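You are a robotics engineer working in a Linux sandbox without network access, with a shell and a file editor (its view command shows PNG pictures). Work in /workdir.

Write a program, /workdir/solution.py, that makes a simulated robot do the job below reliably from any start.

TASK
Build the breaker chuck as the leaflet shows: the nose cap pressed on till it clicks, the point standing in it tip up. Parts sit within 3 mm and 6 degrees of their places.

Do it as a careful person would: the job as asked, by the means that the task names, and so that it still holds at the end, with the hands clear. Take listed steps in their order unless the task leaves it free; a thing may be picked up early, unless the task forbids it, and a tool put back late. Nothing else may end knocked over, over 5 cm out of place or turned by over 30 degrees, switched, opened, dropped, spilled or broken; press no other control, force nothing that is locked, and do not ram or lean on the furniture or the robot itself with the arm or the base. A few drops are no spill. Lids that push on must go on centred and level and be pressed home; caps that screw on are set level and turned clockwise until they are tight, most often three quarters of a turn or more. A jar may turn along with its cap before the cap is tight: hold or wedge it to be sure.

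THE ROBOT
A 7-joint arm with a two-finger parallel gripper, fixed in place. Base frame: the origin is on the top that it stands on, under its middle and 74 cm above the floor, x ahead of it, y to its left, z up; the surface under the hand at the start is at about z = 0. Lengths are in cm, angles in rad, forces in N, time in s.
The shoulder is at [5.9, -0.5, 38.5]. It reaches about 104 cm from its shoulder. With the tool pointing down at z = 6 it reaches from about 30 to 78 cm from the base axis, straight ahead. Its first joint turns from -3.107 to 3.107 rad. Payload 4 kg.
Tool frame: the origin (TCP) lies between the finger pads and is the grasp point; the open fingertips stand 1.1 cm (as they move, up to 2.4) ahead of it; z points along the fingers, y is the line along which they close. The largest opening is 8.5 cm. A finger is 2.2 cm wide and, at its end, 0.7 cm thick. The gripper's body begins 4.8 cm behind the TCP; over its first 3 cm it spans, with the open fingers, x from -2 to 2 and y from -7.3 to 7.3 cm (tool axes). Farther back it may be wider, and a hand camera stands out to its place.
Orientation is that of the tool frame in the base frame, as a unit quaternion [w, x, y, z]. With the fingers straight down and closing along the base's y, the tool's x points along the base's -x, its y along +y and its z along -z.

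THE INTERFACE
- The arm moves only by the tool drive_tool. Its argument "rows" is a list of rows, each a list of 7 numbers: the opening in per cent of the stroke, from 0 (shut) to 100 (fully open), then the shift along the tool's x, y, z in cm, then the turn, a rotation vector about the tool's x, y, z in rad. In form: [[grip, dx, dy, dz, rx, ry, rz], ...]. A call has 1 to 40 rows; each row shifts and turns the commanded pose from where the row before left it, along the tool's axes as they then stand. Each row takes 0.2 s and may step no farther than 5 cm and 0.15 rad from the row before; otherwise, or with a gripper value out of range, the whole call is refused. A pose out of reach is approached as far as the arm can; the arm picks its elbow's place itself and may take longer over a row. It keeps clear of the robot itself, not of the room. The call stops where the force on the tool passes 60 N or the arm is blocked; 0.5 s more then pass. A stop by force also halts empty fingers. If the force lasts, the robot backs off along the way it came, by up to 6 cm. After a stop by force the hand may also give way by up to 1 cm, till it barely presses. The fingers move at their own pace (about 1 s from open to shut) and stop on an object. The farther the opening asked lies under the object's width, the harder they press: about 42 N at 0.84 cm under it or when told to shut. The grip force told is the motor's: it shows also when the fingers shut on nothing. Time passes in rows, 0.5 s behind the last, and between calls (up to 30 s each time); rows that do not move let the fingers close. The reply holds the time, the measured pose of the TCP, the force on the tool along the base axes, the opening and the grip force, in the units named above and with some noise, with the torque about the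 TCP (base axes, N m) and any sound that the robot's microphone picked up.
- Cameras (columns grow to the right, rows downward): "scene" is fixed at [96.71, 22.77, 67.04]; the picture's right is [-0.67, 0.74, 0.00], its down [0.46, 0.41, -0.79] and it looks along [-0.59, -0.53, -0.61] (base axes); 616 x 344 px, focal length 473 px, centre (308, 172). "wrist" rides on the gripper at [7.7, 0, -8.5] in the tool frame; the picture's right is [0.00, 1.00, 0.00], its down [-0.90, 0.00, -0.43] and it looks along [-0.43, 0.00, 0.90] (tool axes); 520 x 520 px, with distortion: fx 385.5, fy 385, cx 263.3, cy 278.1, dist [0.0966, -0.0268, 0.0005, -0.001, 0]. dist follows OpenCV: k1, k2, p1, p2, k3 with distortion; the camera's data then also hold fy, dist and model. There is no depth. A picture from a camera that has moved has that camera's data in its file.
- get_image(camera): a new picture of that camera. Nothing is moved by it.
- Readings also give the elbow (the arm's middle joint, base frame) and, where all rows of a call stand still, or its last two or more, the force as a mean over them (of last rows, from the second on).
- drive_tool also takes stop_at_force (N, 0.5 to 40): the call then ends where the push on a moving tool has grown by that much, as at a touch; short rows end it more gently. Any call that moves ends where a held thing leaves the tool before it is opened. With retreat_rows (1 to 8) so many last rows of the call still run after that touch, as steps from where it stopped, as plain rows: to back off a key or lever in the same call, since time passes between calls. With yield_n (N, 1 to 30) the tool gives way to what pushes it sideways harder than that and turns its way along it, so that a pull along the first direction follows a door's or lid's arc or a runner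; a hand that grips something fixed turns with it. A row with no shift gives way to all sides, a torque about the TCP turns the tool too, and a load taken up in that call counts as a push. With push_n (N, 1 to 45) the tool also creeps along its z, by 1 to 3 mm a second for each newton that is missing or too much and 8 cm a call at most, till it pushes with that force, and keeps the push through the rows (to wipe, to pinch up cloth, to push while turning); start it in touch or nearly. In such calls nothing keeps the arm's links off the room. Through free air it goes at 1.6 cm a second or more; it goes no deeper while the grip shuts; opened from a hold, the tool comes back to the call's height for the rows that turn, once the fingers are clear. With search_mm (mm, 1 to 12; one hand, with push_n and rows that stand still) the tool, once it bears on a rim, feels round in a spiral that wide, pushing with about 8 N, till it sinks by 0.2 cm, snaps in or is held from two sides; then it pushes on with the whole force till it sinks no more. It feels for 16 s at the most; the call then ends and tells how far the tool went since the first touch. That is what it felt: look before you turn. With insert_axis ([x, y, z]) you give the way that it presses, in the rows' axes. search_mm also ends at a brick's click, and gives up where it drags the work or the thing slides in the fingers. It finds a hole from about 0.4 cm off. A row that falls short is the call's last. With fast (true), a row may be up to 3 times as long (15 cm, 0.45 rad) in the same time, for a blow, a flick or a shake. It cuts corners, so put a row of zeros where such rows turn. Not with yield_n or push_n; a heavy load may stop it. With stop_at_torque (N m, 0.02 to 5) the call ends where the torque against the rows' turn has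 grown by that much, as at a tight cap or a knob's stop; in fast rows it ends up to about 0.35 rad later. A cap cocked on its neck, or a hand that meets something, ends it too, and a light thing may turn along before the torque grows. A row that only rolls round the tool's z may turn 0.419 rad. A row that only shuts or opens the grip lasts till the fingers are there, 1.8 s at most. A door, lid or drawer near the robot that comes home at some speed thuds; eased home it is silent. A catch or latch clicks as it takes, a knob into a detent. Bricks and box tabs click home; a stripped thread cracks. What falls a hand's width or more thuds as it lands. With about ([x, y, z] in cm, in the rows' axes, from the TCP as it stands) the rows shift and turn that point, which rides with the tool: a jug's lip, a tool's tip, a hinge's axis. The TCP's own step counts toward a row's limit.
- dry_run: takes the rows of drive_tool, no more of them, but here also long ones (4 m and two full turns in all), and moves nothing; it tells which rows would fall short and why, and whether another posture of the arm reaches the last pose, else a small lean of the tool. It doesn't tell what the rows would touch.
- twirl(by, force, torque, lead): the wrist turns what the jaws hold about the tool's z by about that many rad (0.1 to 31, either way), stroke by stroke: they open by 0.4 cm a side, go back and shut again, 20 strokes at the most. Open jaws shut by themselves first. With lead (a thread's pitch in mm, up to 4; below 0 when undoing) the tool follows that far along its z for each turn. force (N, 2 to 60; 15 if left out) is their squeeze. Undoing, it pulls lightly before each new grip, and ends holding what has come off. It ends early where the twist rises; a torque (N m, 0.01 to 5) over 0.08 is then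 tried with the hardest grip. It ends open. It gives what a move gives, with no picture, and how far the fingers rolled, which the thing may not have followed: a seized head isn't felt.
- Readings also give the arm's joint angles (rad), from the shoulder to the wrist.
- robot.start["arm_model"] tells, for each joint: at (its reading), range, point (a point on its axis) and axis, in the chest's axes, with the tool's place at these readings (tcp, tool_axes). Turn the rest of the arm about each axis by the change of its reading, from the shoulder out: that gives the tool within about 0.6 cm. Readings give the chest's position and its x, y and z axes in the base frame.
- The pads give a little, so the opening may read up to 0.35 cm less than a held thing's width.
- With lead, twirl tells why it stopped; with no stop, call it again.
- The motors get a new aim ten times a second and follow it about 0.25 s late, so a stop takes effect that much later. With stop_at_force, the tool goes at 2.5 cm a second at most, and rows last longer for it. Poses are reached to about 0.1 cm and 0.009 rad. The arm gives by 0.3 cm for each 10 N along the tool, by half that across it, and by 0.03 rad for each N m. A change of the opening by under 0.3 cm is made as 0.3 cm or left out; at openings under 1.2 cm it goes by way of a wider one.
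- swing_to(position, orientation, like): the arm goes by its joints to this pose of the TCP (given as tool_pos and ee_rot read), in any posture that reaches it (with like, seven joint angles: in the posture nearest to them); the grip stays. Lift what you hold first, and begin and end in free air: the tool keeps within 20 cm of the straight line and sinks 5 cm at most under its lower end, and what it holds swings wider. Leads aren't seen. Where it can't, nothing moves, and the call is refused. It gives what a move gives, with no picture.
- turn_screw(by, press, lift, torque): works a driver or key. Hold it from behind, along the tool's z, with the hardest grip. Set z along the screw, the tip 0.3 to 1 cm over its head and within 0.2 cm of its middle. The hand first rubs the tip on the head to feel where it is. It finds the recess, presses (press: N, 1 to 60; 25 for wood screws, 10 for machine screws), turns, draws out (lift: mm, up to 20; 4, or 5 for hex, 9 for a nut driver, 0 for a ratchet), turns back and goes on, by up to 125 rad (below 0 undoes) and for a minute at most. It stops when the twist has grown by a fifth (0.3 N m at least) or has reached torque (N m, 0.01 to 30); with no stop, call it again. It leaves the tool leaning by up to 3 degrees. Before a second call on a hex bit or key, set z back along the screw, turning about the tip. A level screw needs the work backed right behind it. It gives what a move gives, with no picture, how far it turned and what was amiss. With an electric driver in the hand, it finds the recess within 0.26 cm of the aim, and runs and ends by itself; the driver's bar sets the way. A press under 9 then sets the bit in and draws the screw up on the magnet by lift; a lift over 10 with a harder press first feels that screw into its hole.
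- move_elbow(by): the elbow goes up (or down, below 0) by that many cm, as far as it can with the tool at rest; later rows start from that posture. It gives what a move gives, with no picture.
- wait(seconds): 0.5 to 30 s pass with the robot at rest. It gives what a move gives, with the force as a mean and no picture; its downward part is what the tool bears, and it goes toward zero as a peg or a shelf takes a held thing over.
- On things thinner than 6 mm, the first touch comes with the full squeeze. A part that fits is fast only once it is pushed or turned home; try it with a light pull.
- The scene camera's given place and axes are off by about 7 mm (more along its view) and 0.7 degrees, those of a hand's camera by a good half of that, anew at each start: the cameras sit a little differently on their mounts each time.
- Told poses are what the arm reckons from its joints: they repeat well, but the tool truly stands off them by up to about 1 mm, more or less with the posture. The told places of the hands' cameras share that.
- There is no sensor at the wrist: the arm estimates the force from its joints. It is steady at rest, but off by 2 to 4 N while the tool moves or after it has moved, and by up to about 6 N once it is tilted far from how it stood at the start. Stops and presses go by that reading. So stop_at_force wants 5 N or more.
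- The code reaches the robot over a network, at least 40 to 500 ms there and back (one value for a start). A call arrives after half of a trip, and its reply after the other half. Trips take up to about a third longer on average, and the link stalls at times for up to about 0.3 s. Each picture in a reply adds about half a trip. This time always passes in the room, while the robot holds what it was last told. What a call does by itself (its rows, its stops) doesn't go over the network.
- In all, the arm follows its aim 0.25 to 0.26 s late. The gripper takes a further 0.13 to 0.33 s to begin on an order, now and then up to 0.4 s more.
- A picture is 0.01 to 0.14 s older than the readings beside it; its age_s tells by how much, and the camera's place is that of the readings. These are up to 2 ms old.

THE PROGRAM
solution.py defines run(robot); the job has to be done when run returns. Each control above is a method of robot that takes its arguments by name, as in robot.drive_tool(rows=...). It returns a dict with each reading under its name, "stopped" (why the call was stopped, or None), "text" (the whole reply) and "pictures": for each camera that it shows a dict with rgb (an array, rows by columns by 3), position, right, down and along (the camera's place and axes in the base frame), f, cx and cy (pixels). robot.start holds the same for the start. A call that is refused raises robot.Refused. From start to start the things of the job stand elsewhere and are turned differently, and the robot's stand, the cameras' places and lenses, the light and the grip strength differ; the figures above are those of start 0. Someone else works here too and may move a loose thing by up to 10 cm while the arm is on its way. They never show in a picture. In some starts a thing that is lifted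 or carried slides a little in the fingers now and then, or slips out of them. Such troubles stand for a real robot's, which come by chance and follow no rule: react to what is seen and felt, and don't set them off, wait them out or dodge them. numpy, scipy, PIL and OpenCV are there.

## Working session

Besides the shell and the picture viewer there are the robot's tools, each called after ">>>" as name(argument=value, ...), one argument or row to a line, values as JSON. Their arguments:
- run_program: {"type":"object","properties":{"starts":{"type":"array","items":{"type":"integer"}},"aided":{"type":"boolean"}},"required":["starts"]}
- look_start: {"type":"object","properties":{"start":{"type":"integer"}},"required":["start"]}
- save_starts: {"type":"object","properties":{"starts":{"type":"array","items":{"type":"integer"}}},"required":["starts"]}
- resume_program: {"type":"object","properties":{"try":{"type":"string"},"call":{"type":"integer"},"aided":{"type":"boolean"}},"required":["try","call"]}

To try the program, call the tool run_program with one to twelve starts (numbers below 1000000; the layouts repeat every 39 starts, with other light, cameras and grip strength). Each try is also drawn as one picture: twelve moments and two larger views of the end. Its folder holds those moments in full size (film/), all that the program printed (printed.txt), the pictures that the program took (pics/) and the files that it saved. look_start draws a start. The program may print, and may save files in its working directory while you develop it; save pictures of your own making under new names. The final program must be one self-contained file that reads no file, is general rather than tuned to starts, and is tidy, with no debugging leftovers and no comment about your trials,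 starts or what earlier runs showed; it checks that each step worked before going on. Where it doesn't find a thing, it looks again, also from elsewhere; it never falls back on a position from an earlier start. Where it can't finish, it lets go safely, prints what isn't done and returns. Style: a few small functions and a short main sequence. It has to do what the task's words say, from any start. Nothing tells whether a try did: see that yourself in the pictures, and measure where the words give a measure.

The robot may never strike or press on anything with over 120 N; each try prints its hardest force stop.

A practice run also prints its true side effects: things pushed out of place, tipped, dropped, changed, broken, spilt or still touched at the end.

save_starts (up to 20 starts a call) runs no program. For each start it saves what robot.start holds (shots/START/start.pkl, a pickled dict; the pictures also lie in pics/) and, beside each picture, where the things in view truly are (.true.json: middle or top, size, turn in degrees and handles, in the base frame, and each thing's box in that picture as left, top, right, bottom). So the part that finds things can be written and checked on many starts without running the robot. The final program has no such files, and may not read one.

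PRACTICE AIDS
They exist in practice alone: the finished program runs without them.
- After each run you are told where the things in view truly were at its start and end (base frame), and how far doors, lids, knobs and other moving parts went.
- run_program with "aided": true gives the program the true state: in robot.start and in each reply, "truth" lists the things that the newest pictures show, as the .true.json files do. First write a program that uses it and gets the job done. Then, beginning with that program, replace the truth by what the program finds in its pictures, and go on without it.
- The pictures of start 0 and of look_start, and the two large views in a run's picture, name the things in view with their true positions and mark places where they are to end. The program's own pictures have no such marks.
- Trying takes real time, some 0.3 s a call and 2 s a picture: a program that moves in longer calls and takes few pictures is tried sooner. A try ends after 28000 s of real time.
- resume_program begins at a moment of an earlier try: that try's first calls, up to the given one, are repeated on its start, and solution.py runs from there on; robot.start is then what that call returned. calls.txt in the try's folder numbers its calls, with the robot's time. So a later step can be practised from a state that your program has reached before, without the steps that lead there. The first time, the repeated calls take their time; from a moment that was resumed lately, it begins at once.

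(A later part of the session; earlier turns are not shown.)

```bash
cd /workdir && cat src/40_hand.py src/50_arm.py src/60_survey.py
```

```text
# ---------------------------------------------------------------- the hand and the arm's geometry

STROKE = 8.5
CAMERA = pose([7.68, 0, -8.48], -0.4443 * Y) @ pose(turn=np.pi / 2 * Z)     # in the tool's frame


def fingertip(opening):
    """How far the fingertips stand ahead of the TCP."""
    return np.sqrt(5.75 ** 2 - (opening / 2 - 0.55) ** 2) - 3.3


def tool_turn(yaw, tilt):
    """Fingers down with the camera towards `yaw`; a positive tilt leans the fingers that way."""
    return pose(turn=yaw * Z) @ pose(turn=np.pi * X) @ pose(turn=tilt * Y)


def finger_shape(opening):
    """The fingers as the wrist camera sees them."""
    y, z = opening / 2, fingertip(opening)
    pad = [(1.15, y, z), (1.15, y + 0.8, z), (1.15, y, z - 3.8), (1.15, y + 2.2, z - 3.8)]
    link = [(1.5, y, z - 3.8), (1.5, y + 3, z - 3.8), (2, y + 5, -6), (2, min(y, 1), -7)]
    return Shape("fingers", [Hull(np.array(p) * [sx, sy, 1] for p in piece for sx in (1, -1))
                             for piece in (pad, link) for sy in (1, -1)])


def hand_balls(opening):
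    """Balls that fill the hand: centre, radius and the room wanted round each."""
    y, z = opening / 2, fingertip(opening)
    half = [(x, y + 0.35, z - back, 0.35, 1) for x in (-0.75, 0, 0.75) for back in (0.35, 1.1, 2)]
    half += [(x, y + 0.8, z - 3, 0.8, 1) for x in (-0.35, 0.35)]
    half += [(0, y + 1.5, z - 4.6, 1.5, 2), (0, 5.3, -6.8, 2, 3), (0, 2.6, -6.8, 2, 1), (6.5, 3, -16, 3, 3)]
    middle = [(0, 0, -6.8, 2, 0.5), (0, 0, -10, 4, 3), (8.3, 0, -9.8, 2.4, 3), (5, 0, -12.5, 2.8, 3),
              (-3.4, 0, -11, 2.8, 3)] + [(0, 0, back, 4.8, 3) for back in (-15, -20, -25, -31)]
    return np.vstack([half, np.array(half) * [1, -1, 1, 1, 1], middle])


class Kinematics:
    """The arm's joints; all methods take stacks of postures or poses."""

    def __init__(self, start):
        model, chest = start["arm_model"], pose(start["chest position"], np.array(start["chest axes"]).T)
        self.at, self.limits = np.array(model["at"]), np.array(model["range"])
        self.points, self.axes = apply(chest, model["point"]), unit(np.array(model["axis"]) @ chest[:3, :3].T)
        turn = Rotation.from_matrix(np.array(model["tool_axes"]).T).as_matrix()
        self.tool = chest @ pose(model["tcp"], turn)
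        self.foot = self.points[0] * [1, 1, 0]
        self.upper, self.fore, self.hand = (np.linalg.norm(b - a) for a, b in (
            self.points[[1, 3]], self.points[[3, 5]], (self.points[5], self.tool[:3, 3])))

    def forward(self, q):
        """The tool poses, and a point on and the axis of each joint."""
        T, points, axes = np.tile(np.eye(4), (len(q), 1, 1)), [], []
        for point, axis, angles in zip(self.points, self.axes, (q - self.at).T):
            points.append(T[:, :3, :3] @ point + T[:, :3, 3])
            axes.append(T[:, :3, :3] @ axis)
            T = T @ pose(point) @ poses(np.outer(angles, np.r_[0, 0, 0, axis])) @ pose(-point)
        return T @ self.tool, np.stack(points, 1), np.stack(axes, 1)

    def solve(self, T):
        """Elbow-up postures for these tool poses; NaN where one is out of reach."""
        wrist = T[:, :3, 3] - self.hand * T[:, :3, 2]
        way = wrist - self.foot - self.points[1, 2] * Z
        q, free = np.zeros((len(T), 7)), [0, 1, 3]
        bend = ((way ** 2).sum(1) - self.upper ** 2 - self.fore ** 2) / (2 * self.upper * self.fore)
        q[:, 0], q[:, 3] = heading(way.T), np.arccos(np.clip(bend, -0.9, 0.99))
        q[:, 1] = np.arccos(unit(way)[:, 2]) - q[:, 3] * self.fore / (self.upper + self.fore)
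        for _ in range(4):
            _, points, axes = self.forward(q)
            J = np.cross(axes[:, free], points[:, 5:6] - points[:, free])
            miss = (wrist - points[:, 5])[..., None]
            q[:, free] += np.linalg.solve(J @ J.swapaxes(1, 2) + np.eye(3), J @ miss)[..., 0].clip(-0.3, 0.3)
        straight, points, _ = self.forward(q)
        M = T[:, :3, :3].swapaxes(1, 2) @ straight[:, :3, :3]
        side = np.where(M[:, 2, 0] > 0.25 * np.abs(M[:, 2, 1]), -1, 1)
        q[:, 4] = np.arctan2(side * M[:, 2, 1], -side * M[:, 2, 0])
        q[:, 5] = side * np.arccos(M[:, 2, 2].clip(-1, 1))
        q[:, 6] = np.arctan2(side * M[:, 1, 2], side * M[:, 0, 2])
        q[np.linalg.norm(wrist - points[:, 5], axis=1) > 0.2] = np.nan
        return q

    def strain(self, q):
        """A cost for postures near a joint's limit, a stretched elbow or a straight wrist."""
        room = np.minimum(q - self.limits[:, 0], self.limits[:, 1] - q)
        room[:, 3] = np.minimum(room[:, 3], q[:, 3] - 0.12)
        cost = 3 * (np.maximum(1 - room / 0.45, 0) ** 2).sum(1) + np.maximum(1 - np.abs(q[:, 5]) / 0.3, 0)
        return np.where((room > 0.07).all(1), cost + 0.1 * np.abs(q[:, 4]) + 0.1 * np.abs(q[:, 6]), np.inf)

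    def crowding(self, q, balls, obstacles):
        """A cost for how near the hand's balls and the forearm come to the (shape, pose) obstacles."""
        T, points, _ = self.forward(np.nan_to_num(q))
        forearm = np.linspace(points[:, 3], points[:, 5], 5, endpoint=False).swapaxes(0, 1)
        centres = np.concatenate([placed(balls[:, [0, 1, 2] * 2], T)[..., :3], forearm], axis=1)
        radius, wanted = np.vstack([balls[:, 3:], [(5, 4)] * 5]).T
        gaps = [np.where(wanted > 1, centres[..., 2] - 1, 10 * centres[..., 2] - 3) - radius]
        gaps += [shape.distance(apply(inv(P), centres)) - radius for shape, P in obstacles]
        least = (np.array(gaps) / wanted).min(-1)
        return np.where(least.min(0) > 0, 4 * (np.maximum(1 - least, 0) ** 2).sum(0), np.inf)

    def cost(self, T, rises, balls, obstacles, posture=None):
        """The cost of each tool pose with those at these heights above it, and of getting there from the posture."""
        costs = []
        for rise in rises:
            q = self.solve(pose(rise * Z) @ T)
            cost = self.strain(q)
            able = np.isfinite(cost)
            if able.any():
                cost[able] += self.crowding(q[able], balls, obstacles)
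                cost[able] += 0 if posture is None else 0.15 * np.abs(q[able] - posture).sum(1)
            costs.append(cost)
        return np.max(costs, axis=0)


# ---------------------------------------------------------------- moving the arm

class Setback(Exception):
    """A step did not work."""


@dataclass
class Held:
    """A part with its grip and its pose in the tool's frame; the camera sees it `bias` away from there."""
    part: Part
    grip: Grip
    pose: np.ndarray
    bias: np.ndarray = field(default_factory=lambda: np.zeros(3))

    def tool_at(self, T):
        """The tool's pose when the part has pose T."""
        return T @ inv(self.pose)

    def balls(self):
        """Balls that fill the part, like those of the hand."""
        width, height = self.part.width, self.part.height
        n = int(np.ceil(height / width))
        centres = apply(self.pose, np.outer((np.arange(n) + 0.5) * height / n, Z))
        return np.c_[centres, np.tile([np.hypot(width, height / n) / 2, 3], (n, 1))]


def obstacles(where, *but):
    """The (shape, pose) pairs that the arm has to keep clear of."""
    things = [(thing, T) for thing, T in where.items() if thing not in but]
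    return things + [(STAND, np.eye(4))] + [(UNSEEN, np.eye(4))] * (LEAFLET not in where)


class Arm:
    """The robot's controls, with the commanded pose (`aim`) and the measured one (`tool`) kept track of."""

    def __init__(self, robot):
        self.robot, self.model = robot, Kinematics(robot.start)
        self.mount, self.opening, self.held, self.heard, self.offsets = CAMERA, STROKE, None, "", []
        self.read(robot.start)

    def read(self, reply, aim=None):
        w, x, y, z = reply["ee_rot"]
        self.tool = pose(reply["tool_pos"], Rotation.from_quat([x, y, z, w]).as_matrix())
        self.joints, self.width = np.array(reply["joint angles"]), reply["grip_width"]
        self.heard += str(reply.get("heard") or "")
        self.aim = self.tool if aim is None or apart(aim, self.tool) > 1.5 else aim
        self.reply = reply  # DEV
        if self.held and "left the tool" in str(reply.get("stopped")):
            raise Setback(f"the {self.held.part.name} slipped in the fingers")

    def row(self, shift=(0, 0, 0), turn=(0, 0, 0)):
        return [float(v) for v in (100 * min(self.opening / STROKE, 1), *shift, *turn)]

    def grip(self, opening):
        self.opening = min(max(opening, 0), STROKE)
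        for _ in range(3):
            reply = self.robot.drive_tool(rows=[self.row()] * 2)
            self.read(reply, self.aim)
            if not reply["stopped"]:
                break

    def let_go(self, opening):
        self.held = None
        self.grip(opening)

    def move(self, goal, step=4.0, force=None):
        """Goes straight to the goal, `step` in each row. False if a touch or a block stopped it."""
        start, way, turn = self.aim, goal[:3, 3] - self.aim[:3, 3], turn_between(self.aim, goal)
        n = int(min(40, 1 + max(np.linalg.norm(way) / step, np.linalg.norm(turn) / 0.08)))
        rows = [self.row(way / n @ (start @ pose(turn=turn * i / n))[:3, :3], turn / n) for i in range(n)]
        reply = self.robot.drive_tool(rows=rows, **({"stop_at_force": force} if force else {}))
        done = 1.0
        if reply["stopped"]:
            done = (np.array(reply["tool_pos"]) - start[:3, 3]) @ way / (way @ way + 1e-9)
        self.read(reply, shifted(start @ pose(turn=done * turn), done * way))
        return not reply["stopped"]

    def rise(self, by, step=4.0):
        if by > 0:
            self.move(shifted(self.aim, by * Z), step)

    def swing(self, posture, goal):
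        x, y, z, w = Rotation.from_matrix(goal[:3, :3]).as_quat().tolist()
        try:
            reply = self.robot.swing_to(position=goal[:3, 3].tolist(), orientation=[w, x, y, z],
                                        like=posture.tolist())
            self.read(reply, goal)
        except self.robot.Refused:
            note("REFUSED", self.joints, posture, level=-1)  # DEV
            self.move(goal, force=15)
        if apart(self.tool, goal) > 1.5 or np.linalg.norm(turn_between(self.tool, goal)) > 0.15:
            raise Setback("the arm was stopped on its way")

    def travel(self, goal, where):
        """Goes to the goal by the joints, lifting the arm at the shoulder as far as the things call for."""
        end, balls = self.model.solve(goal[None])[0], hand_balls(self.width)
        balls = np.vstack([balls, self.held.balls()]) if self.held else balls
        lift, routes = np.array([0, -1, 0, 0, 0, 0.5 * (abs(end[5]) < 1.4), 0]), []
        for a, b in product((0, 0.15, 0.3, 0.5, 0.8), repeat=2):
            stops = np.array([self.joints, self.joints + a * lift, end + b * lift, end])
            stops = stops.clip(*self.model.limits.T)
            path = np.vstack([np.linspace(p, q, n + 1)[1:] for p, q, n in zip(stops, stops[1:], (6, 30, 6))])
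            costs = self.model.crowding(path, balls, obstacles(where))
            routes.append((costs.max() + costs.mean() + 1.5 * (a + b), stops))
        cost, stops = min(routes, key=lambda route: route[0])
        if not np.isfinite(cost + end.sum()):
            raise Setback("there is no free way")
        postures = [q for a, b in zip(stops, stops[1:])
                    for q in np.linspace(a, b, 1 + int(np.ceil(np.abs(b - a).max() / 1.3)))[1:]]
        note("travel", goal[:3, 3], "cost", cost, "lifts", stops[0, 1] - stops[1, 1], stops[3, 1] - stops[2, 1], len(postures), "q", end)  # DEV
        for q in postures[:-1]:
            self.swing(q, self.model.forward(q[None])[0][0])
        self.swing(end, goal)

    def look(self):
        """A wrist picture. The camera's told pose, less its steady offset, is the finest reading of the tool's."""
        view = View(self.robot.get_image(camera="wrist")["pictures"]["wrist"])
        told = view.camera @ inv(CAMERA)
        self.offsets.append(self.tool[:3, 3] - told[:3, 3])
        self.tool = shifted(told, np.median(self.offsets, axis=0))
        view.camera = self.tool @ self.mount
        return view.without([(finger_shape(self.width), self.tool)])

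    def overlook(self):
        return View(self.robot.get_image(camera="scene")["pictures"]["scene"])


# ---------------------------------------------------------------- looking round

YAWS = np.arange(-180, 180, 15) * DEG
SURE, LIKELY = 0.58, 0.45       # merits of a find


def look_at(arm, where, place, distance, yaw=None, tilt=25 * DEG):
    """A wrist picture of the place from about this distance, with the tool about so turned."""
    options = np.array(list(product(YAWS, np.arange(-15, 70, 10) * DEG, (1, 1.2))))
    tools = np.array([pose(place) @ tool_turn(a, t) @ pose(-apply(CAMERA, k * distance * Z))
                      for a, t, k in options])
    cost = arm.model.cost(tools, [0], hand_balls(STROKE), obstacles(where))
    wanted = heading(place - arm.model.foot) if yaw is None else yaw
    cost += wrap(options[:, 0] - wanted) ** 2 + 3 * (options[:, 1] - tilt) ** 2 + 3 * (options[:, 2] - 1)
    if not np.isfinite(cost.min()):
        raise Setback("there is no place to look from")
    if arm.opening < STROKE:
        arm.grip(STROKE)
    arm.travel(tools[cost.argmin()], where)
    return arm.look()


def alone(view, where, thing):
    """The view without all the other things."""
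    return view.without([(other, T) for other, T in where.items() if other is not thing])


def find_anywhere(view, where, thing, rests=(np.eye(4),)):
    near, radius = (where[SPINDLE][:3, 3], 60) if SPINDLE in where else (np.array([40, 10]), 70)
    found = find(alone(view, where, thing), thing, near, radius, rests)
    note("spot", thing.name, found.merit, *([found.pose[:3, 3], lean(found.pose) / DEG] if found.merit else []), level=1)  # DEV
    return Find(found.merit + 0.15 * (thing is SPINDLE), found.pose)


def spot(view, where, things):
    """Brings what is known of these upright things up to date with the picture."""
    for thing in things:
        found = Find(0.0, None)
        if thing in where:
            if not in_sight(alone(view, where, thing), thing, where[thing]):
                continue
            found = find(alone(view, where, thing), thing, where.pop(thing)[:3, 3], 3)
        if found.merit < SURE:
            found = find_anywhere(view, where, thing)
        if found.merit > SURE:
            where[thing] = found.pose


def outlooks(arm, where):
    """Pictures of what is under the hand, then of the whole bench."""
    if SPINDLE in where:
        middle = where[SPINDLE][:3, 3]
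        places = [middle + r * level(a * DEG) for r, n in ((14, 3), (36, 7)) for a in np.arange(n) * 360 / n]
    else:
        places = [arm.model.foot + 55 * level(a * DEG) for a in (30, 0, -30, 60, 90, -65)]
    for i, place in enumerate([arm.tool[:3, 3] * [1, 1, 0], *places]):
        with suppress(Setback):
            yield look_at(arm, where, place, 50 if i else 40)
        if i % 4 == 1:
            yield arm.overlook()


def search(arm, where, thing):
    """Looks from place to place until the thing is found, however it rests."""
    found = Find(0.0, None)
    for view in outlooks(arm, where):
        found = better(found, find_anywhere(view, where, thing, thing.rests))
        if found.merit > SURE:
            break
    if found.merit < LIKELY:
        raise Setback(f"the {thing.name} is nowhere to be seen")
    where[thing] = found.pose


def spindle_in(view, T, span):
    """The spindle's pose as this picture shows it, the pockets' direction included."""
    fits = [fit(view, SPINDLE, T @ pose(turn=a * Z), span) for a in (0, np.pi / 2)]
    return max(fits, key=lambda F: edge_match(view, SPINDLE, F))


def calibrate(arm, where):
    """Measures the spindle from several sides, and with it how the camera sits on the hand."""
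    outward, sightings = heading(where[SPINDLE][:3, 3] - arm.model.foot), []
    for turn, tilt, distance in ((0, 25, 28), (-100, 0, 25), (0, -15, 22), (100, 0, 25)):
        view = look_at(arm, where, where[SPINDLE][:3, 3] + 4 * Z, distance, outward + turn * DEG, tilt * DEG)
        T = spindle_in(view, where[SPINDLE], [1.4, 1.4, 0.4, 0.008, 0.008, 0.04])
        note("calib", T[:3, 3], heading(T[:3, 0]) / DEG, edge_match(view, SPINDLE, T))  # DEV
        if edge_match(view, SPINDLE, T) > 0.45:
            sightings.append((view, T, arm.tool))
    if len(sightings) < 3:
        del where[SPINDLE]
        raise Setback("the spindle can't be measured")
    marks = np.vstack([rectangle(4.5, 4.5, 1.5)[::6, :3], circle(1, TUBE_TOP)[::6, :3], circle(2, 3.6)[::6, :3]])
    first = sightings[0][1]
    flip = [pose(turn=np.pi / 2 * round(turn_between(T, first)[2] / (np.pi / 2)) * Z) for _, T, _ in sightings]
    pixels = [view.project(apply(T @ F, marks)) for (view, T, _), F in zip(sightings, flip)]

    def misses(x):
        for view, _, tool in sightings:
            view.camera = tool @ CAMERA @ pose(x[:3], x[3:6])
        P = apply(pose([x[6], x[7], 0], x[8] * Z), marks)
        found = [view.project(P) - uv for (view, _, _), uv in zip(sightings, pixels)]
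        return np.r_[np.ravel(found) / 2, x[:3] / 0.4, x[3:6] / 0.008]

    x = least_squares(misses, np.r_[np.zeros(6), first[:2, 3], heading(first[:3, 0])], x_scale="jac").x
    note("mount", x[:3], x[3:6] / DEG, "spindle", x[6:8], x[8] / DEG, "rms px", 2 * misses(x)[:-6].std())  # DEV
    arm.mount = CAMERA @ pose(x[:3], x[3:6])
    turns = [pose([x[6], x[7], 0], (x[8] + a) * Z) for a in (0, np.pi / 2)]
    where[SPINDLE] = max(turns, key=lambda T: sum(edge_match(view, SPINDLE, T) for view, _, _ in sightings))
    note("pockets", [sum(edge_match(view, SPINDLE, T) for view, _, _ in sightings) for T in turns])  # DEV


def stock_rack(arm, where):
    """Finds which end of the rack holds the point, and notes the parts that stand in it."""
    for turn in (0, 0.8, -0.8, 1.6):
        yaw = heading(where[RACK][:3, 3] - arm.model.foot) + turn
        view = look_at(arm, where, where[RACK][:3, 3] + 6 * Z, 38, yaw, 15 * DEG)
        rack = fit(view, RACK, where[RACK], [1.5, 1.5, 0, 0, 0, 0.08])
        ends = [rack @ pose(turn=a * Z) for a in (0, np.pi)]
        merits = [merit(view, POINT, fit(view, POINT, T @ pose(POINT.in_rack), [0.4, 0.4, 0, 0, 0, 0])) for T in ends]
        note("rack ends", merits, edge_match(view, RACK, rack))  # DEV
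        if max(merits) > min(merits) + 0.15:
            where[RACK] = ends[np.argmax(merits)]
            where.update({part: where[RACK] @ pose(part.in_rack) for part in STEPS if part.in_rack})
            return
    del where[RACK]
    raise Setback("the point isn't seen in the rack")


def survey(arm, where):
    """Finds everything on the bench and measures the spindle closely."""
    things = [SPINDLE, RACK, LEAFLET, SLEEVE, BUFFER, RING, CAP, SPRING]
    if not where:
        spot(View(arm.robot.start["pictures"]["scene"]), where, things)
        arm.rise(43 - arm.aim[2, 3])
    if SPINDLE not in where:
        search(arm, where, SPINDLE)
    spot(look_at(arm, where, where[SPINDLE][:3, 3], 55), where, things)
    for thing in things:
        if thing not in where:
            search(arm, where, thing)
        if thing is LEAFLET:
            stock_rack(arm, where)
    calibrate(arm, where)
```

```bash
cd /workdir && cat src/70_job.py dev/devtail.py dev/build.py dev/common.py
```

```text
# ---------------------------------------------------------------- choosing a grasp

ABOVE = 8.0     # height from which the hand looks at a part before it takes it


def grasp_pose(grip, tilt):
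    """The tool's pose in the part's frame, with the camera towards x."""
    corner = 1.1 * (abs(np.cos(tilt)) + abs(np.sin(tilt)))
    pad = (grip.low + corner) * Z - np.sign(tilt) * max(corner - grip.bite, 0) * X
    return pose(pad) @ tool_turn(0, tilt) @ pose([0, grip.offset, 1.1 - fingertip(grip.width)])


def seats(arm, where, part):
    """The poses that the part may have in the chuck, and a cost for each."""
    if part not in ROLLERS:
        return [(where[SPINDLE] @ pose(part.seat * Z, a * Z), 0) for a in YAWS]
    pockets = [where[SPINDLE] @ pose(turn=a * Z) @ pose([POCKET_X, 0, part.seat]) for a in (0, np.pi)]
    pockets.sort(key=lambda T: -np.linalg.norm(T[:3, 3] - arm.model.foot))
    taken = [where[other] for other in ROLLERS if other is not part and other in where]
    return [(T @ pose(turn=a * Z), 10 * i) for i, T in enumerate(pockets) for a in (0, np.pi)
            if all(apart(T, other) > 2 for other in taken)]


def best_seat(arm, where, held, posture=None):
    """The seat that the hand reaches best with the part held like this, and its cost."""
    part, grip = held.part, held.grip
    if grip.drop is None:
        return None, np.inf
    options, top = seats(arm, where, part), part.entry - part.seat
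    cost = arm.model.cost(held.tool_at(np.array([T for T, _ in options])), [grip.drop + 0.1, top + 1, top + 5],
                          hand_balls(grip.width + 0.6), obstacles(where, part), posture)
    cost += [extra for _, extra in options]
    return options[cost.argmin()][0], cost.min()


def plan_grasp(arm, where, part):
    """The best tool pose to take the part, and how it will be held. A hold that can't put it in comes last."""
    standing, plans = abs(where[part][2, 2]) > 0.5, []
    for grip, end in product(part.grips if standing else part.side_grips, (np.eye(4), part.flip)):
        for tilt in np.array(grip.tilts) * DEG:
            grasp = grasp_pose(grip, tilt)
            tools = np.array([where[part] @ end @ pose(turn=a * Z) @ grasp for a in YAWS])
            tools = tools[(np.abs(tools[:, 2, 1]) < 0.1) & (tools[:, 2, 2] < -0.45)]
            if not len(tools):
                continue
            cost = arm.model.cost(tools, [0, 3, ABOVE], hand_balls(grip.width + grip.spare),
                                  obstacles(where, part), arm.joints)
            if part in ROLLERS and part in racked(where):
                cost += 5 * (1 - np.abs(tools[:, :3, 1] @ where[RACK][:3, 1]))
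            if np.isfinite(cost.min()):
                held = Held(part, grip, inv(grasp if part.two_way else end @ grasp))
                onward = min(best_seat(arm, where, held)[1], 30 + 12 * held.pose[2, 2])
                liking = (2 if tilt > 0 or not standing else 6) * abs(tilt - grip.tilts[0] * DEG)
                plans.append((cost.min() + onward + liking * (1 if standing else 0.2), tools[cost.argmin()], held))
                note("option", tilt / DEG, cost.min(), onward, level=2)  # DEV
    if not plans:
        raise Setback(f"the fingers can't get at the {part.name}")
    best = min(plans, key=lambda plan: plan[0])  # DEV
    note("plan", part.name, where[part][:3, 3], "lean", lean(where[part]) / DEG, "cost", best[0], "tilt", (np.pi - lean(best[2].pose)) / DEG, "yaw", heading(-np.cross(best[1][:3, 1], Z)) / DEG)  # DEV
    return min(plans, key=lambda plan: plan[0])[1:]


# ---------------------------------------------------------------- taking a part

def racked(where):
    return [part for part in STEPS
            if part.in_rack and part in where and apart(where[part], where[RACK] @ pose(part.in_rack)) < 0.1]


def locate(view, where, part):
    """Measures the part anew in a close picture; forgets it if it isn't there."""
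    stock = racked(where)
    if part in stock:
        where[RACK] = fit(view.without([(p, where[p]) for p in stock]), RACK, where[RACK], [1.2, 1.2, 0, 0, 0, 0.06])
        where.update({p: where[RACK] @ pose(p.in_rack) for p in stock})
        note("rack", where[RACK][:3, 3], edge_match(view, RACK, where[RACK]), "part", edge_match(view, part, where[part]))  # DEV
        if edge_match(view, part, where[part]) < 0.2:
            del where[part]
        return
    T = where.pop(part)
    rests = sorted(part.rests, key=lambda rest: abs(lean(rest) - lean(T)))
    found = find(alone(view, where, part), part, apply(T, part.height / 2 * Z), 13, rests)
    note("close", part.name, found.merit, *([found.pose[:3, 3], lean(found.pose) / DEG] if found.merit else []))  # DEV
    if found.merit > LIKELY:
        where[part] = found.pose


def hover(arm, where, part):
    """Brings the open hand over the part. Returns the tool's pose for the grasp, and how it will hold."""
    measured = False
    for _ in range(6):
        if part not in where:
            search(arm, where, part)
        tool, held = plan_grasp(arm, where, part)
        opening, over = min(held.grip.width + held.grip.spare, STROKE), shifted(tool, ABOVE * Z)
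        if arm.opening != opening:
            arm.grip(opening)
        if measured and apart(over, arm.aim) < 1 and np.linalg.norm(turn_between(over, arm.aim)) < 0.3:
            return tool, held
        arm.travel(over, where)
        locate(arm.look(), where, part)
        measured = part in where
    raise Setback(f"the {part.name} can't be pinned down")


def sight_between_fingers(arm, where, held):
    """Makes sure that the part is still there, and learns how far along its line of sight the camera errs."""
    view, part = arm.look(), held.part
    T = arm.tool @ held.pose
    ray = unit(apply(T, part.height * Z) - view.eye)
    pivot = pose(T[:3, 3], Rotation.align_vectors([ray, arm.tool[:3, 1]], [Z, Y], [1e3, 1])[0].as_matrix())
    F = fit(view, part, T, [0.2, 0.3, 0.4, 0, 0, 0], pivot)
    note("between", (F[:3, 3] - T[:3, 3]) @ pivot[:3, :3], edge_match(view, part, F), truth(arm, part))  # DEV
    if edge_match(view, part, F) < 0.2:
        del where[part]
        raise Setback(f"the {part.name} isn't between the fingers")
    held.bias = (F[:3, 3] - T[:3, 3]) @ ray * ray @ arm.tool[:3, :3]


def take(arm, where, part):
    """Grips the part and lifts it."""
    tool, held = hover(arm, where, part)
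    arm.move(shifted(tool, (ABOVE - 1) * Z))
    reached = arm.move(shifted(tool, 1.5 * Z), 0.5, force=10) and arm.move(tool, 0.25, force=8)
    if not reached and arm.tool[2, 3] > tool[2, 3] + 0.2:
        raise Setback(f"the fingers met something at the {part.name}")
    if not part.in_rack:
        sight_between_fingers(arm, where, held)
    arm.grip(held.grip.width - held.grip.squeeze)
    note("gripped", arm.width, arm.reply["grip_force"], "off", (inv(tool) @ arm.tool)[:3, 3])  # DEV
    arm.held = held
    arm.rise(3, 0.6)
    arm.rise(ABOVE - 3, 2)
    watch(arm)
    del where[part]


def watch(arm):
    """Makes sure that the part is in the hand, and follows it if it has slid. Returns the picture."""
    view, held = arm.look(), arm.held
    part, grip = held.part, held.grip
    flat = min(arm.width / part.width, 1) if part in (BUFFER, CAP) and not grip.offset else 1
    shape = copy(part)
    shape.edges = [edge * np.tile([1, flat, 1], 2) for edge in part.edges]
    T, y = arm.tool @ shifted(held.pose, held.bias), arm.tool[:3, 1]
    pivot = pose(apply(arm.tool, (fingertip(grip.width) - 1.1) * Z),
                 Rotation.align_vectors([y, T[:3, 2]], [Y, Z])[0].as_matrix())
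    roll = 0.04 if grip.offset else 0.003
    still = fit(view, shape, T, [0.08, 0.06, 0.04, roll, 0.008 + roll, 0], pivot)
    slid = fit(view, shape, T, [0.3, 0.06, 0.9, roll, 0.2, 0], pivot)
    matches = [edge_match(view, shape, P) for P in (still, slid)]
    record("hand", part=part.name, hold=held.pose, bias=held.bias, tool=arm.tool, mount=arm.mount, width=arm.width, still=still, slid=slid)  # DEV
    d = [inv(pivot) @ P @ inv(T) @ pivot for P in (still, slid)]  # DEV
    note("in hand", *[x for D in d for x in (D[:3, 3], turn_between(np.eye(4), D)[1] / DEG)], np.array(matches), "w", arm.width, arm.reply["grip_force"], truth(arm, part), "SLID" * int(matches[1] > matches[0] + 0.2))  # DEV
    if (max(matches) < 0.25) if grip.squeeze < 1 else (arm.width < grip.width - 0.5):
        arm.held = None
    if not arm.held or max(matches) < 0.2:
        raise Setback(f"the {part.name} isn't where it should be in the hand")
    held.pose = shifted(inv(arm.tool) @ (slid if matches[1] > matches[0] + 0.2 else still), -held.bias)
    return view


def free_places(arm, where):
    """Handy spots on the bench with room round them, the best first."""
    spots = np.array([arm.model.foot + r * level(a * DEG) for r in (45, 52, 59, 66) for a in range(-60, 91, 6)])
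    room = np.min([shape.distance(apply(inv(T), spots + Z)) for shape, T in obstacles(where)], axis=0)
    far = np.linalg.norm(spots - where[SPINDLE][:3, 3], axis=1)
    return spots[np.argsort(far + 5 * np.maximum(12 - room, 0))[:6]]


def set_down(arm, where):
    """Puts the held part on a free spot of the bench: upright if the hand can, else on its side."""
    held, spots = arm.held, free_places(arm, where)
    part, opening = held.part, held.grip.width + held.grip.spare
    lying = min(part.rests, key=lambda rest: abs(rest[2, 2]))
    rests = [(np.eye(4), 0), (lying, 20), (lying @ pose(turn=np.pi * Z), 20)]
    places = np.array([pose(spot, a * Z) @ rest for rest, _ in rests for spot in spots for a in YAWS])
    cost = arm.model.cost(held.tool_at(places), [0.2, 3, ABOVE], hand_balls(opening), obstacles(where), arm.joints)
    cost += np.repeat([extra + 0.2 * i for _, extra in rests for i in range(len(spots))], len(YAWS))
    cost += 2 * (places[:, :3, 2] * unit(places[:, :3, 3] - arm.model.foot)).sum(1)
    if not np.isfinite(cost.min()):
        raise Setback(f"there is no room to put the {part.name} down")
    place = places[cost.argmin()]
    note("set down", place[:3, 3], lean(place) / DEG, cost.min())  # DEV
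    arm.travel(shifted(held.tool_at(place), 6 * Z), where)
    arm.move(shifted(held.tool_at(place), Z), 1.0, force=10)
    arm.move(shifted(held.tool_at(place), -0.05 * Z), 0.15, force=6)
    arm.let_go(opening)
    where[part] = place
    arm.rise(ABOVE + part.height - held.grip.low, 2)


# ---------------------------------------------------------------- putting it in

def line_up(arm, where, seat):
    """Brings the held part just over its rim. Returns the tool's pose for the seat."""
    held = arm.held
    over = (held.part.entry - held.part.seat + 0.6) * Z
    tool = held.tool_at(seat)
    for _ in range(3):
        arm.move(shifted(tool, over), 1.0, force=10)
        view = watch(arm)
        hidden = [(held.part, arm.tool @ held.pose)] + [(part, where[part]) for part in STEPS if part in where]
        spindle = fit(view.without(hidden, rim=3), SPINDLE, where[SPINDLE], [0.1, 0.1, 0.05, 0.002, 0.002, 0.002])
        place = apply(spindle @ inv(where[SPINDLE]), seat[:3, 3] + over) - over
        tool = held.tool_at(pose(place, seat[:3, :3]))
        note("line up", place + over - (arm.tool @ held.pose)[:3, 3], "spindle", spindle[:3, 3] - where[SPINDLE][:3, 3], "aim off", arm.tool[:3, 3] - arm.aim[:3, 3], turn_between(arm.aim, arm.tool) / DEG)  # DEV
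        if apart(shifted(tool, over), arm.aim) < 0.35:
            arm.move(shifted(tool, over), 0.2)
            return tool
    raise Setback(f"the {held.part.name} can't be lined up")


def push_home(arm, tool):
    """Goes down to the tool pose unless something bears. True if it got there."""
    for force in (7, 10):
        through = arm.move(shifted(tool, -0.1 * Z), 0.2, force=force)
        note("push", arm.tool[:3, 3] - tool[:3, 3], arm.reply["ft_force"], arm.width, through)  # DEV
        if through or arm.tool[2, 3] - tool[2, 3] < 0.15:
            break
    return arm.tool[2, 3] - tool[2, 3] < 0.3


def put_in(arm, where, seat):
    """Carries the held part to its seat, lowers it in and lets go. A roller comes in from the side."""
    held = arm.held
    part, grip = held.part, held.grip
    over = (part.entry - part.seat + 0.6) * Z
    aside = (seat[:3, 3] - where[SPINDLE][:3, 3]) * [1, 1, 0] / POCKET_X
    arm.travel(shifted(held.tool_at(seat), over + aside + (9.5 if part in ROLLERS else 3.5) * Z), where)
    watch(arm)
    if part in ROLLERS and not arm.move(shifted(held.tool_at(seat), over + aside + Z), force=12):
        raise Setback("the hand met something at the spindle")
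    if not any(push_home(arm, shifted(line_up(arm, where, seat), grip.drop * Z)) for _ in range(3)):
        raise Setback(f"the {part.name} doesn't go in")
    arm.look(); note("at release", truth(arm, part))  # DEV
    arm.let_go(grip.width + 0.75 * grip.spare)
    arm.move(shifted(arm.aim, 2 * Z + 0.7 * aside), 0.7)
    arm.rise(max(TUBE_TOP + 1, part.seat + part.height) + 3 - arm.aim[2, 3] + fingertip(arm.width))


def shows_seated(view, arm, where, part):
    """True if the picture shows the part in its seat; then that is noted."""
    shape = copy(part)
    shape.swatches = part.swatches[:-1]
    for seat, _ in seats(arm, where, part)[:4 if part in ROLLERS else 1:2]:
        T = fit(view, shape, seat, [0.1, 0.1, 0.15, 0.01, 0.01, 0])
        record("check", part=part.name, where={k.name: v for k, v in where.items()}, tool=arm.tool, mount=arm.mount, width=arm.width, seat=seat)  # DEV
        note("check", part.name, T[:3, 3] - seat[:3, 3], lean(T) / DEG, edge_match(view, shape, T), merit(view, shape, T), truth(arm, part), level=0)  # DEV
        if merit(view, shape, T) > 0.3:
            where[part] = seat
            return True
    return False


def is_seated(arm, where, part):
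    """Whether the part is seen in its seat, from where the hand is or else from other sides."""
    spindle = where[SPINDLE][:3, 3]
    if part in where or np.linalg.norm((arm.tool[:3, 3] - spindle)[:2]) > 9:
        return False
    outward = heading(spindle - arm.model.foot)
    return shows_seated(arm.look(), arm, where, part) or any(
        shows_seated(look_at(arm, where, spindle + (part.seat + part.height) * Z, 24, outward + turn, 0),
                     arm, where, part) for turn in (-1.3, 1.3))


def press_cap(arm, where):
    """Presses on the cap with both fingertips until it clicks."""
    top = where[SPINDLE][:3, 3] + (CAP.seat + CAP.height + fingertip(2)) * Z
    tools = np.array([pose(top) @ tool_turn(a, 0) for a in YAWS])
    tool = tools[arm.model.cost(tools, [0, 6], hand_balls(2), obstacles(where, SPINDLE, *STEPS), arm.joints).argmin()]
    arm.grip(2)
    arm.travel(shifted(tool, 4 * Z), where)
    for force in (22, 30, 38):
        arm.move(shifted(tool, 1.5 * Z), 1.0, force=10)
        arm.move(shifted(tool, -Z), 0.12, force=force)
        home = "snap" in arm.heard or "click" in arm.heard
        note("press", CAP.seat + arm.tool[2, 3] - tool[2, 3], arm.reply["ft_force"], arm.width, arm.heard, truth(arm, CAP))  # DEV
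        arm.move(shifted(tool, 5 * Z), 1.0)
        if home:
            return
    raise Setback("the nose cap doesn't click")


# ---------------------------------------------------------------- the job

def back_off(arm, where):
    """After a setback: finds out whether the hand still holds anything, and lifts it into free air."""
    with suppress(Setback):
        if arm.held:
            watch(arm)
    lowest = arm.aim @ (arm.held.pose if arm.held else pose(fingertip(arm.width) * Z))
    with suppress(Setback):
        arm.rise(TUBE_TOP + 4 - lowest[2, 3], 1.5)


def persist(arm, where, step, *what):
    """Does a step, anew after each setback."""
    for tries_left in reversed(range(6)):
        try:
            return step(arm, where, *what)
        except Setback as setback:
            note("SETBACK", setback, *[truth(arm, p) for p in what], level=-1)  # DEV
            state(arm, where, "setback " + " ".join(p.name for p in what))  # DEV
            back_off(arm, where)
            if not tries_left:
                raise


def install(arm, where, part):
    """Gets the part into its seat from wherever it is, by way of the bench if it needs another grip."""
    for _ in range(5):
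        if arm.held:
            set_down(arm, where)
        if is_seated(arm, where, part):
            return
        state(arm, where, part.name)  # DEV
        take(arm, where, part)
        seat, cost = best_seat(arm, where, arm.held, arm.joints)
        if np.isfinite(cost):
            put_in(arm, where, seat)
    raise Setback(f"the {part.name} won't stay in its seat")


def run(robot):
    arm, where, to_do = Arm(robot), {}, list(STEPS)
    try:
        persist(arm, where, survey)
        while to_do:
            persist(arm, where, install, to_do[0])
            if to_do[0] is CAP:
                persist(arm, where, press_cap)
            to_do.pop(0)
        print("The chuck is built.")
    except (Setback, robot.Refused) as setback:
        print(f"Stopped: {setback}. Not done: {', '.join(part.name for part in to_do)}.")
    arm.rise(8)


np.set_printoptions(precision=2, suppress=True, linewidth=250)
_N = [0]; _LOG = []; ECHO = False
def note(*a, level=0):
    s = ' '.join(str(round(float(x), 2) if isinstance(x, (float, np.floating)) else np.array(x) if isinstance(x, list) and x and isinstance(x[0], (float, np.floating)) else x) for x in a)
    if level <= 1: _LOG.append(f'[{_N[0]}] {s}')
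    if level < 0 or ECHO and level < 1: print(f'[{_N[0]}] {s}', flush=True)
_T = [[]]; _R = []
def record(kind, **kw): _R.append(dict(kind=kind, n=_N[0], truth=_T[0], **kw))
def state(arm, where, label):
    record('state', label=label, where={k.name: v.copy() for k, v in where.items()}, mount=arm.mount, opening=arm.opening, aim=arm.aim, tool=arm.tool, width=arm.width, reply={k: v for k, v in arm.reply.items() if k not in ('pictures', 'truth')})
def truth(arm, part):
    key = {'point': 'breaker point'}.get(part.name, ' '.join(part.name.split()[-2:]))
    ts = [t for t in _T[0] if key in t['name']]
    if not ts: return ''
    t = min(ts, key=lambda t: np.linalg.norm(np.array(t['centre']) - arm.tool[:3, 3]))
    return f"TRUE {t['centre']} tilt {t['tilt']} in tool {apply(inv(arm.tool), t['centre'])}"
class _Spy:
    def __init__(s, r): s.r = r; s.start = r.start; s.Refused = r.Refused
    def __getattr__(s, k):
        def f(**kw):
            o = getattr(s.r, k)(**kw); _N[0] += 1
            if 'truth' in o: _T[0] = o['truth']
            if o.get('heard'): note('HEARD', o['heard'])
            if o.get('stopped'): note('STOP', o['stopped'][:110], level=1)
            return o
        return f
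def resumed(robot):
    import pickle
    start, st = pickle.loads(RESUME)
    _N[0] = st['n']; robot.start = start
    arm = Arm(robot); arm.mount, arm.opening = st['mount'], st.get('opening', st['width'])
    arm.read(st['reply'], st['aim']) if 'reply' in st else arm.read(robot.wait(seconds=.5))
    things = {t.name: t for t in [SPINDLE, RACK, LEAFLET, *STEPS]}
    return arm, {things[k]: v for k, v in st['where'].items()}, st
#EXPERIMENT
_run = run
def run(robot):
    import traceback, time, pickle
    t = time.process_time()
    try: _run(_Spy(robot))
    except Exception: note(traceback.format_exc(), level=-1)
    pickle.dump(_R, open('records.pkl', 'wb')); open('log.txt', 'w').write('\n'.join(_LOG) + '\n')
    print('calls', _N[0], 'cpu', round(time.process_time() - t))
"""build.py [final] | build.py EXPERIMENT.py RUN_DIR CALL"""
import glob, sys, pickle, re
src = ''.join(open(f).read() for f in sorted(glob.glob('/workdir/src/*.py')))
if 'final' in sys.argv: src = ''.join(l for l in src.splitlines(True) if '# DEV' not in l)
else:
    tail = open('/workdir/dev/devtail.py').read()
    if len(sys.argv) > 1:
        exp = open(sys.argv[1]).read()
        if len(sys.argv) > 2:
            d, n = sys.argv[2], int(sys.argv[3]); s = int(re.search(r'start(\d+)', d).group(1))
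            start = {k: v for k, v in pickle.load(open(f'/workdir/shots/{s}/start.pkl', 'rb')).items() if k != 'pictures'}
            st = [r for r in pickle.load(open(d + '/records.pkl', 'rb')) if r['n'] == n and 'where' in r][0]
            exp = f'RESUME = {pickle.dumps((start, st))!r}\n' + exp
        tail = tail.replace('#EXPERIMENT', exp)
    src += tail
open('/workdir/solution.py', 'w').write(src); compile(src, 'solution.py', 'exec'); print(len(src.splitlines()), 'lines')
import pickle, json, glob, sys, time, os
__all__ = ["_load", "L", "pic", "overlay", "sheet", "run_dir", "pics_of", "pickle", "json", "glob", "sys", "time", "os", "np", "cv2"]
def _load(*pats):
    src = ''.join(open(f).read() for f in sorted(glob.glob('/workdir/src/*.py')) if not pats or os.path.basename(f)[:2] in pats)
    return src
def L(f): return pickle.load(open(f, 'rb'))
def pic(f): return list(L(f)['pictures'].values())[0]
import numpy as np, cv2
def overlay(v, items, sc=3, centre=None, half=None, label=''):
    im = cv2.resize((255 * (v.rgb[:, :, ::-1] / 255) ** .8).astype(np.uint8), None, fx=sc, fy=sc, interpolation=cv2.INTER_CUBIC)
    im[cv2.resize(v.blind, None, fx=sc, fy=sc, interpolation=cv2.INTER_NEAREST) > 0, 2] += 40
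    for P in items:
        for u in (v.project(P[:, :3]) + .5) * sc - .5:
            if np.abs(u).max() < 1e4: cv2.circle(im, (int(round(u[0])), int(round(u[1]))), 1, (0, 255, 0), -1)
    if centre is not None:
        h = half; u = (v.project(np.asarray(centre, float)) * sc).astype(int); u = np.clip(u, h, np.array(im.shape[1::-1]) - h)
        im = im[u[1] - h:u[1] + h, u[0] - h:u[0] + h].copy()
    cv2.putText(im, label, (4, 14), 0, .45, (0, 255, 255), 1)
    return im
def sheet(name, ims, n):
    ims = list(ims); H = max(i.shape[0] for i in ims); W = max(i.shape[1] for i in ims)
    ims = [cv2.copyMakeBorder(i, 0, H - i.shape[0], 0, W - i.shape[1], 0) for i in ims]
    while len(ims) % n: ims.append(np.zeros_like(ims[0]))
    cv2.imwrite('/workdir/view/' + name + '.png', np.vstack([np.hstack(ims[i:i + n]) for i in range(0, len(ims), n)]))
def run_dir(r):
    return r if os.path.isdir(str(r)) else sorted(glob.glob(f'/workdir/runs/{int(r):03d}_*'))[0]
def pics_of(r):
    """call number -> picture dict"""
    d = run_dir(r); calls = [int(l.split()[0]) for l in open(d + '/calls.txt') if 'get_image' in l]
    fs = [f for f in sorted(glob.glob(d + '/pics/*.png'), key=lambda f: int(os.path.basename(f).split('_')[0])) if not os.path.basename(f).startswith('000')]
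    if len(fs) != len(calls): print('mismatch', len(fs), len(calls))
    class P(dict):
        def __missing__(s, n):
            f = fs[calls.index(n)]; j = json.load(open(f[:-3] + 'json')); j['rgb'] = cv2.imread(f)[:, :, ::-1].copy(); j['file'] = f
            return j
    p = P(); p.calls = calls
    return p
```

```bash
cd /workdir && ls runs | tail -40 && ls dev && cat runs/014_start9/log.txt | tail -60
```

```text
002_start1
004_start0
005_start0
006_start0
007_start0
008_start0
009_start0
010_start0
010_start1
010_start2
010_start3
010_start4
010_start5
011_start2
012_start0
012_start1
012_start16
012_start20
012_start3
012_start4
012_start5
012_start6
012_start7
012_start8
013_start0
013_start1
013_start12
013_start20
013_start6
014_start1
014_start16
014_start20
014_start3
014_start4
014_start6
014_start8
014_start9
base.py
build.py
c1.py
col.py
common.py
crop.py
devtail.py
dims.py
e1.py
e2.py
e3.py
e4.py
e5.py
f1.py
f2.py
f3.py
f4.py
f5.py
f6.py
f7.py
fix0.npy
h1.py
h2.py
h3.py
h4.py
h5.py
lay.py
m1.py
m2.py
m3.py
m4.py
mont.py
plate.py
sheet.py
slides.py
t1.py
t2.py
t3.py
t4.py
v1.py
vis.py
x1.py
x2.py
[243] plan point [ 48.05 -15.47   0.9 ] lean 90.0 cost 1.87 tilt 65.0 yaw 9.19
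[243] travel [ 55.83 -14.22  10.8 ] cost 0.22 lifts 0.0 0.15 3 q [-0.19  1.13  0.    1.05  0.15  1.38  0.29]
[247] close point 0.53 [ 67.79 -12.22   0.9 ] 90.0
[247] plan point [ 67.79 -12.22   0.9 ] lean 90.0 cost 1.0 tilt 45.0 yaw 9.41
[247] travel [ 59.55 -13.59  10.62] cost 0.0 lifts 0.0 0.0 2 q [-0.5   0.92  0.    2.13  0.72 -0.72 -0.08]
[250] close point 0.43 [ 72.38 -11.46   0.9 ] 90.0
[250] SETBACK the point can't be pinned down TRUE [63.0, 34.2, 8.0] tilt 0 in tool [  6.1  -46.57   9.68]
[252] travel [ 56.54 -12.78  29.07] cost 0.0 lifts 0.0 0.0 1 q [-0.25  0.37  0.    1.91  0.02  0.42 -0.03]
[254] spot point 0.44 [94.18 -7.95  0.9 ] 90.0
[254] travel [55.93 23.11 39.07] cost 0.0 lifts 0.0 0.0 1 q [ 0.4   0.31  0.    1.64 -0.07  0.77  0.16]
[256] spot point 0.41 [40.15 46.8   0.9 ] 90.0
[257] spot point 0.52 [86.38 45.62  0.9 ] 90.0
[257] travel [35.41 34.61 39.07] cost 0.0 lifts 0.0 0.0 1 q [ 0.9   0.09  0.    1.91  0.07  0.7  -0.16]
[259] spot point 0.49 [38.09 28.44  0.9 ] 90.0
[259] travel [41.23 13.47 38.99] cost 0.0 lifts 0.0 0.0 1 q [ 0.39  0.01  0.    1.94  0.04  0.93 -0.15]
[261] spot point 0.6 [ 64.51 -12.05   0.9 ] 90.0
[261] plan point [ 64.51 -12.05   0.9 ] lean 90.0 cost 1.15 tilt 60.0 yaw 9.32
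[262] travel [ 56.59 -13.35  10.78] cost 0.0 lifts 0.0 0.0 1 q [-0.42  0.8   0.    2.07  1.03 -0.33 -0.49]
[264] close point 0.53 [ 44.73 -15.89   0.9 ] 90.0
[264] plan point [ 44.73 -15.89   0.9 ] lean 90.0 cost 1.84 tilt 65.0 yaw 9.16
[264] travel [ 52.51 -14.64  10.8 ] cost 0.0 lifts 0.0 0.0 2 q [-0.21  1.06  0.    1.21  0.16  1.28  0.29]
[267] close point 0.51 [ 64.91 -12.69   0.9 ] 90.0
[267] plan point [ 64.91 -12.69   0.9 ] lean 90.0 cost 1.15 tilt 45.0 yaw 9.2
[267] travel [ 56.67 -14.03  10.62] cost 0.0 lifts 0.0 0.0 2 q [-0.55  0.92  0.    2.21  0.72 -0.78 -0.01]
[270] close point 0.47 [ 47.63 -15.53   0.9 ] 90.0
[270] plan point [ 47.63 -15.53   0.9 ] lean 90.0 cost 1.86 tilt 65.0 yaw 9.14
[270] travel [ 55.41 -14.28  10.8 ] cost 0.22 lifts 0.0 0.15 3 q [-0.19  1.12  0.    1.07  0.15  1.37  0.29]
[274] close point 0.51 [ 67.4  -12.31   0.9 ] 90.0
[274] plan point [ 67.4  -12.31   0.9 ] lean 90.0 cost 1.01 tilt 45.0 yaw 9.43
[274] travel [ 59.16 -13.67  10.62] cost 0.0 lifts 0.0 0.0 2 q [-0.5   0.92  0.    2.14  0.72 -0.73 -0.07]
[277] close point 0.42 [ 72.08 -11.57   0.9 ] 90.0
[278] travel [ 56.21 -12.91  29.07] cost 0.0 lifts 0.0 0.0 1 q [-0.25  0.37  0.    1.92  0.01  0.42 -0.02]
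[280] spot point 0.51 [92.89 -8.19  0.9 ] 90.0
[280] travel [55.93 23.11 39.07] cost 0.0 lifts 0.0 0.0 1 q [ 0.4   0.31  0.    1.64 -0.07  0.77  0.16]
[282] spot point 0.43 [40.   47.12  0.9 ] 90.0
[283] spot point 0.53 [87.74 46.37  0.9 ] 90.0
[283] travel [35.41 34.61 39.07] cost 0.0 lifts 0.0 0.0 1 q [ 0.9   0.09  0.    1.91  0.07  0.7  -0.16]
[285] spot point 0.49 [37.76 28.39  0.9 ] 90.0
[285] travel [41.23 13.47 38.99] cost 0.0 lifts 0.0 0.0 1 q [ 0.39  0.01  0.    1.94  0.04  0.93 -0.15]
[287] spot point 0.57 [ 61.68 -12.58   0.9 ] 90.0
[287] travel [77.64 23.83 39.07] cost 0.0 lifts 0.0 0.0 1 q [ 0.33  0.83  0.    0.74  0.03  1.14 -0.08]
[289] spot point 0.53 [52.03 39.35  0.9 ] 90.0
[289] travel [64.85 50.64 39.07] cost 0.0 lifts 0.0 0.0 1 q [ 0.69  0.91  0.    0.56 -0.04  1.23  0.1 ]
[291] spot point 0.47 [60.53 22.34  0.9 ] 90.0
[292] spot point 0.58 [41.54 12.78  0.9 ] 90.0
[292] travel [35.01 57.11 39.07] cost 0.0 lifts 0.0 0.0 1 q [ 1.11  0.51  0.    1.32  0.04  0.88 -0.08]
[294] spot point 0.31 [60.45 48.43  0.9 ] 90.0
[294] travel [11.31 37.34 39.07] cost 0.0 lifts 0.0 0.0 1 q [ 1.49 -0.09  0.    2.09  0.12  0.71 -0.25]
[296] spot point 0.53 [11.42  4.33  0.9 ] 90.0
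[296] travel [17.36 18.12 37.73] cost 0.0 lifts 0.0 0.0 1 q [ 1.   -0.26  0.    2.18 -0.    1.14  0.05]
[298] spot point 0.4 [ 22.5  -14.05   0.9 ] 90.0
[298] travel [ 40.22 -11.5   38.99] cost 0.0 lifts 0.0 0.0 2 q [-0.35 -0.03  0.    1.98 -0.03  0.93  0.1 ]
[301] spot point 0.48 [ 3.05 -1.36  0.9 ] 90.0
[302] spot point 0.55 [87.96 46.    0.9 ] 90.0
[302] travel [63.98 -3.55 39.07] cost 0.0 lifts 0.0 0.0 1 q [-0.08  0.38  0.    1.54 -0.05  0.8   0.11]
[304] spot point 0.4 [ 34.29 -26.39   0.9 ] 90.0
[304] SETBACK the fingers can't get at the point TRUE [63.0, 34.2, 8.0] tilt 0 in tool [-13.92 -37.67  27.82]
[304] SETBACK the fingers can't get at the point TRUE [63.0, 34.2, 8.0] tilt 0 in tool [-13.92 -37.67  27.82]
[304] SETBACK the fingers can't get at the point TRUE [63.0, 34.2, 8.0] tilt 0 in tool [-13.92 -37.67  27.82]
[304] SETBACK the fingers can't get at the point TRUE [63.0, 34.2, 8.0] tilt 0 in tool [-13.92 -37.67  27.82]
```

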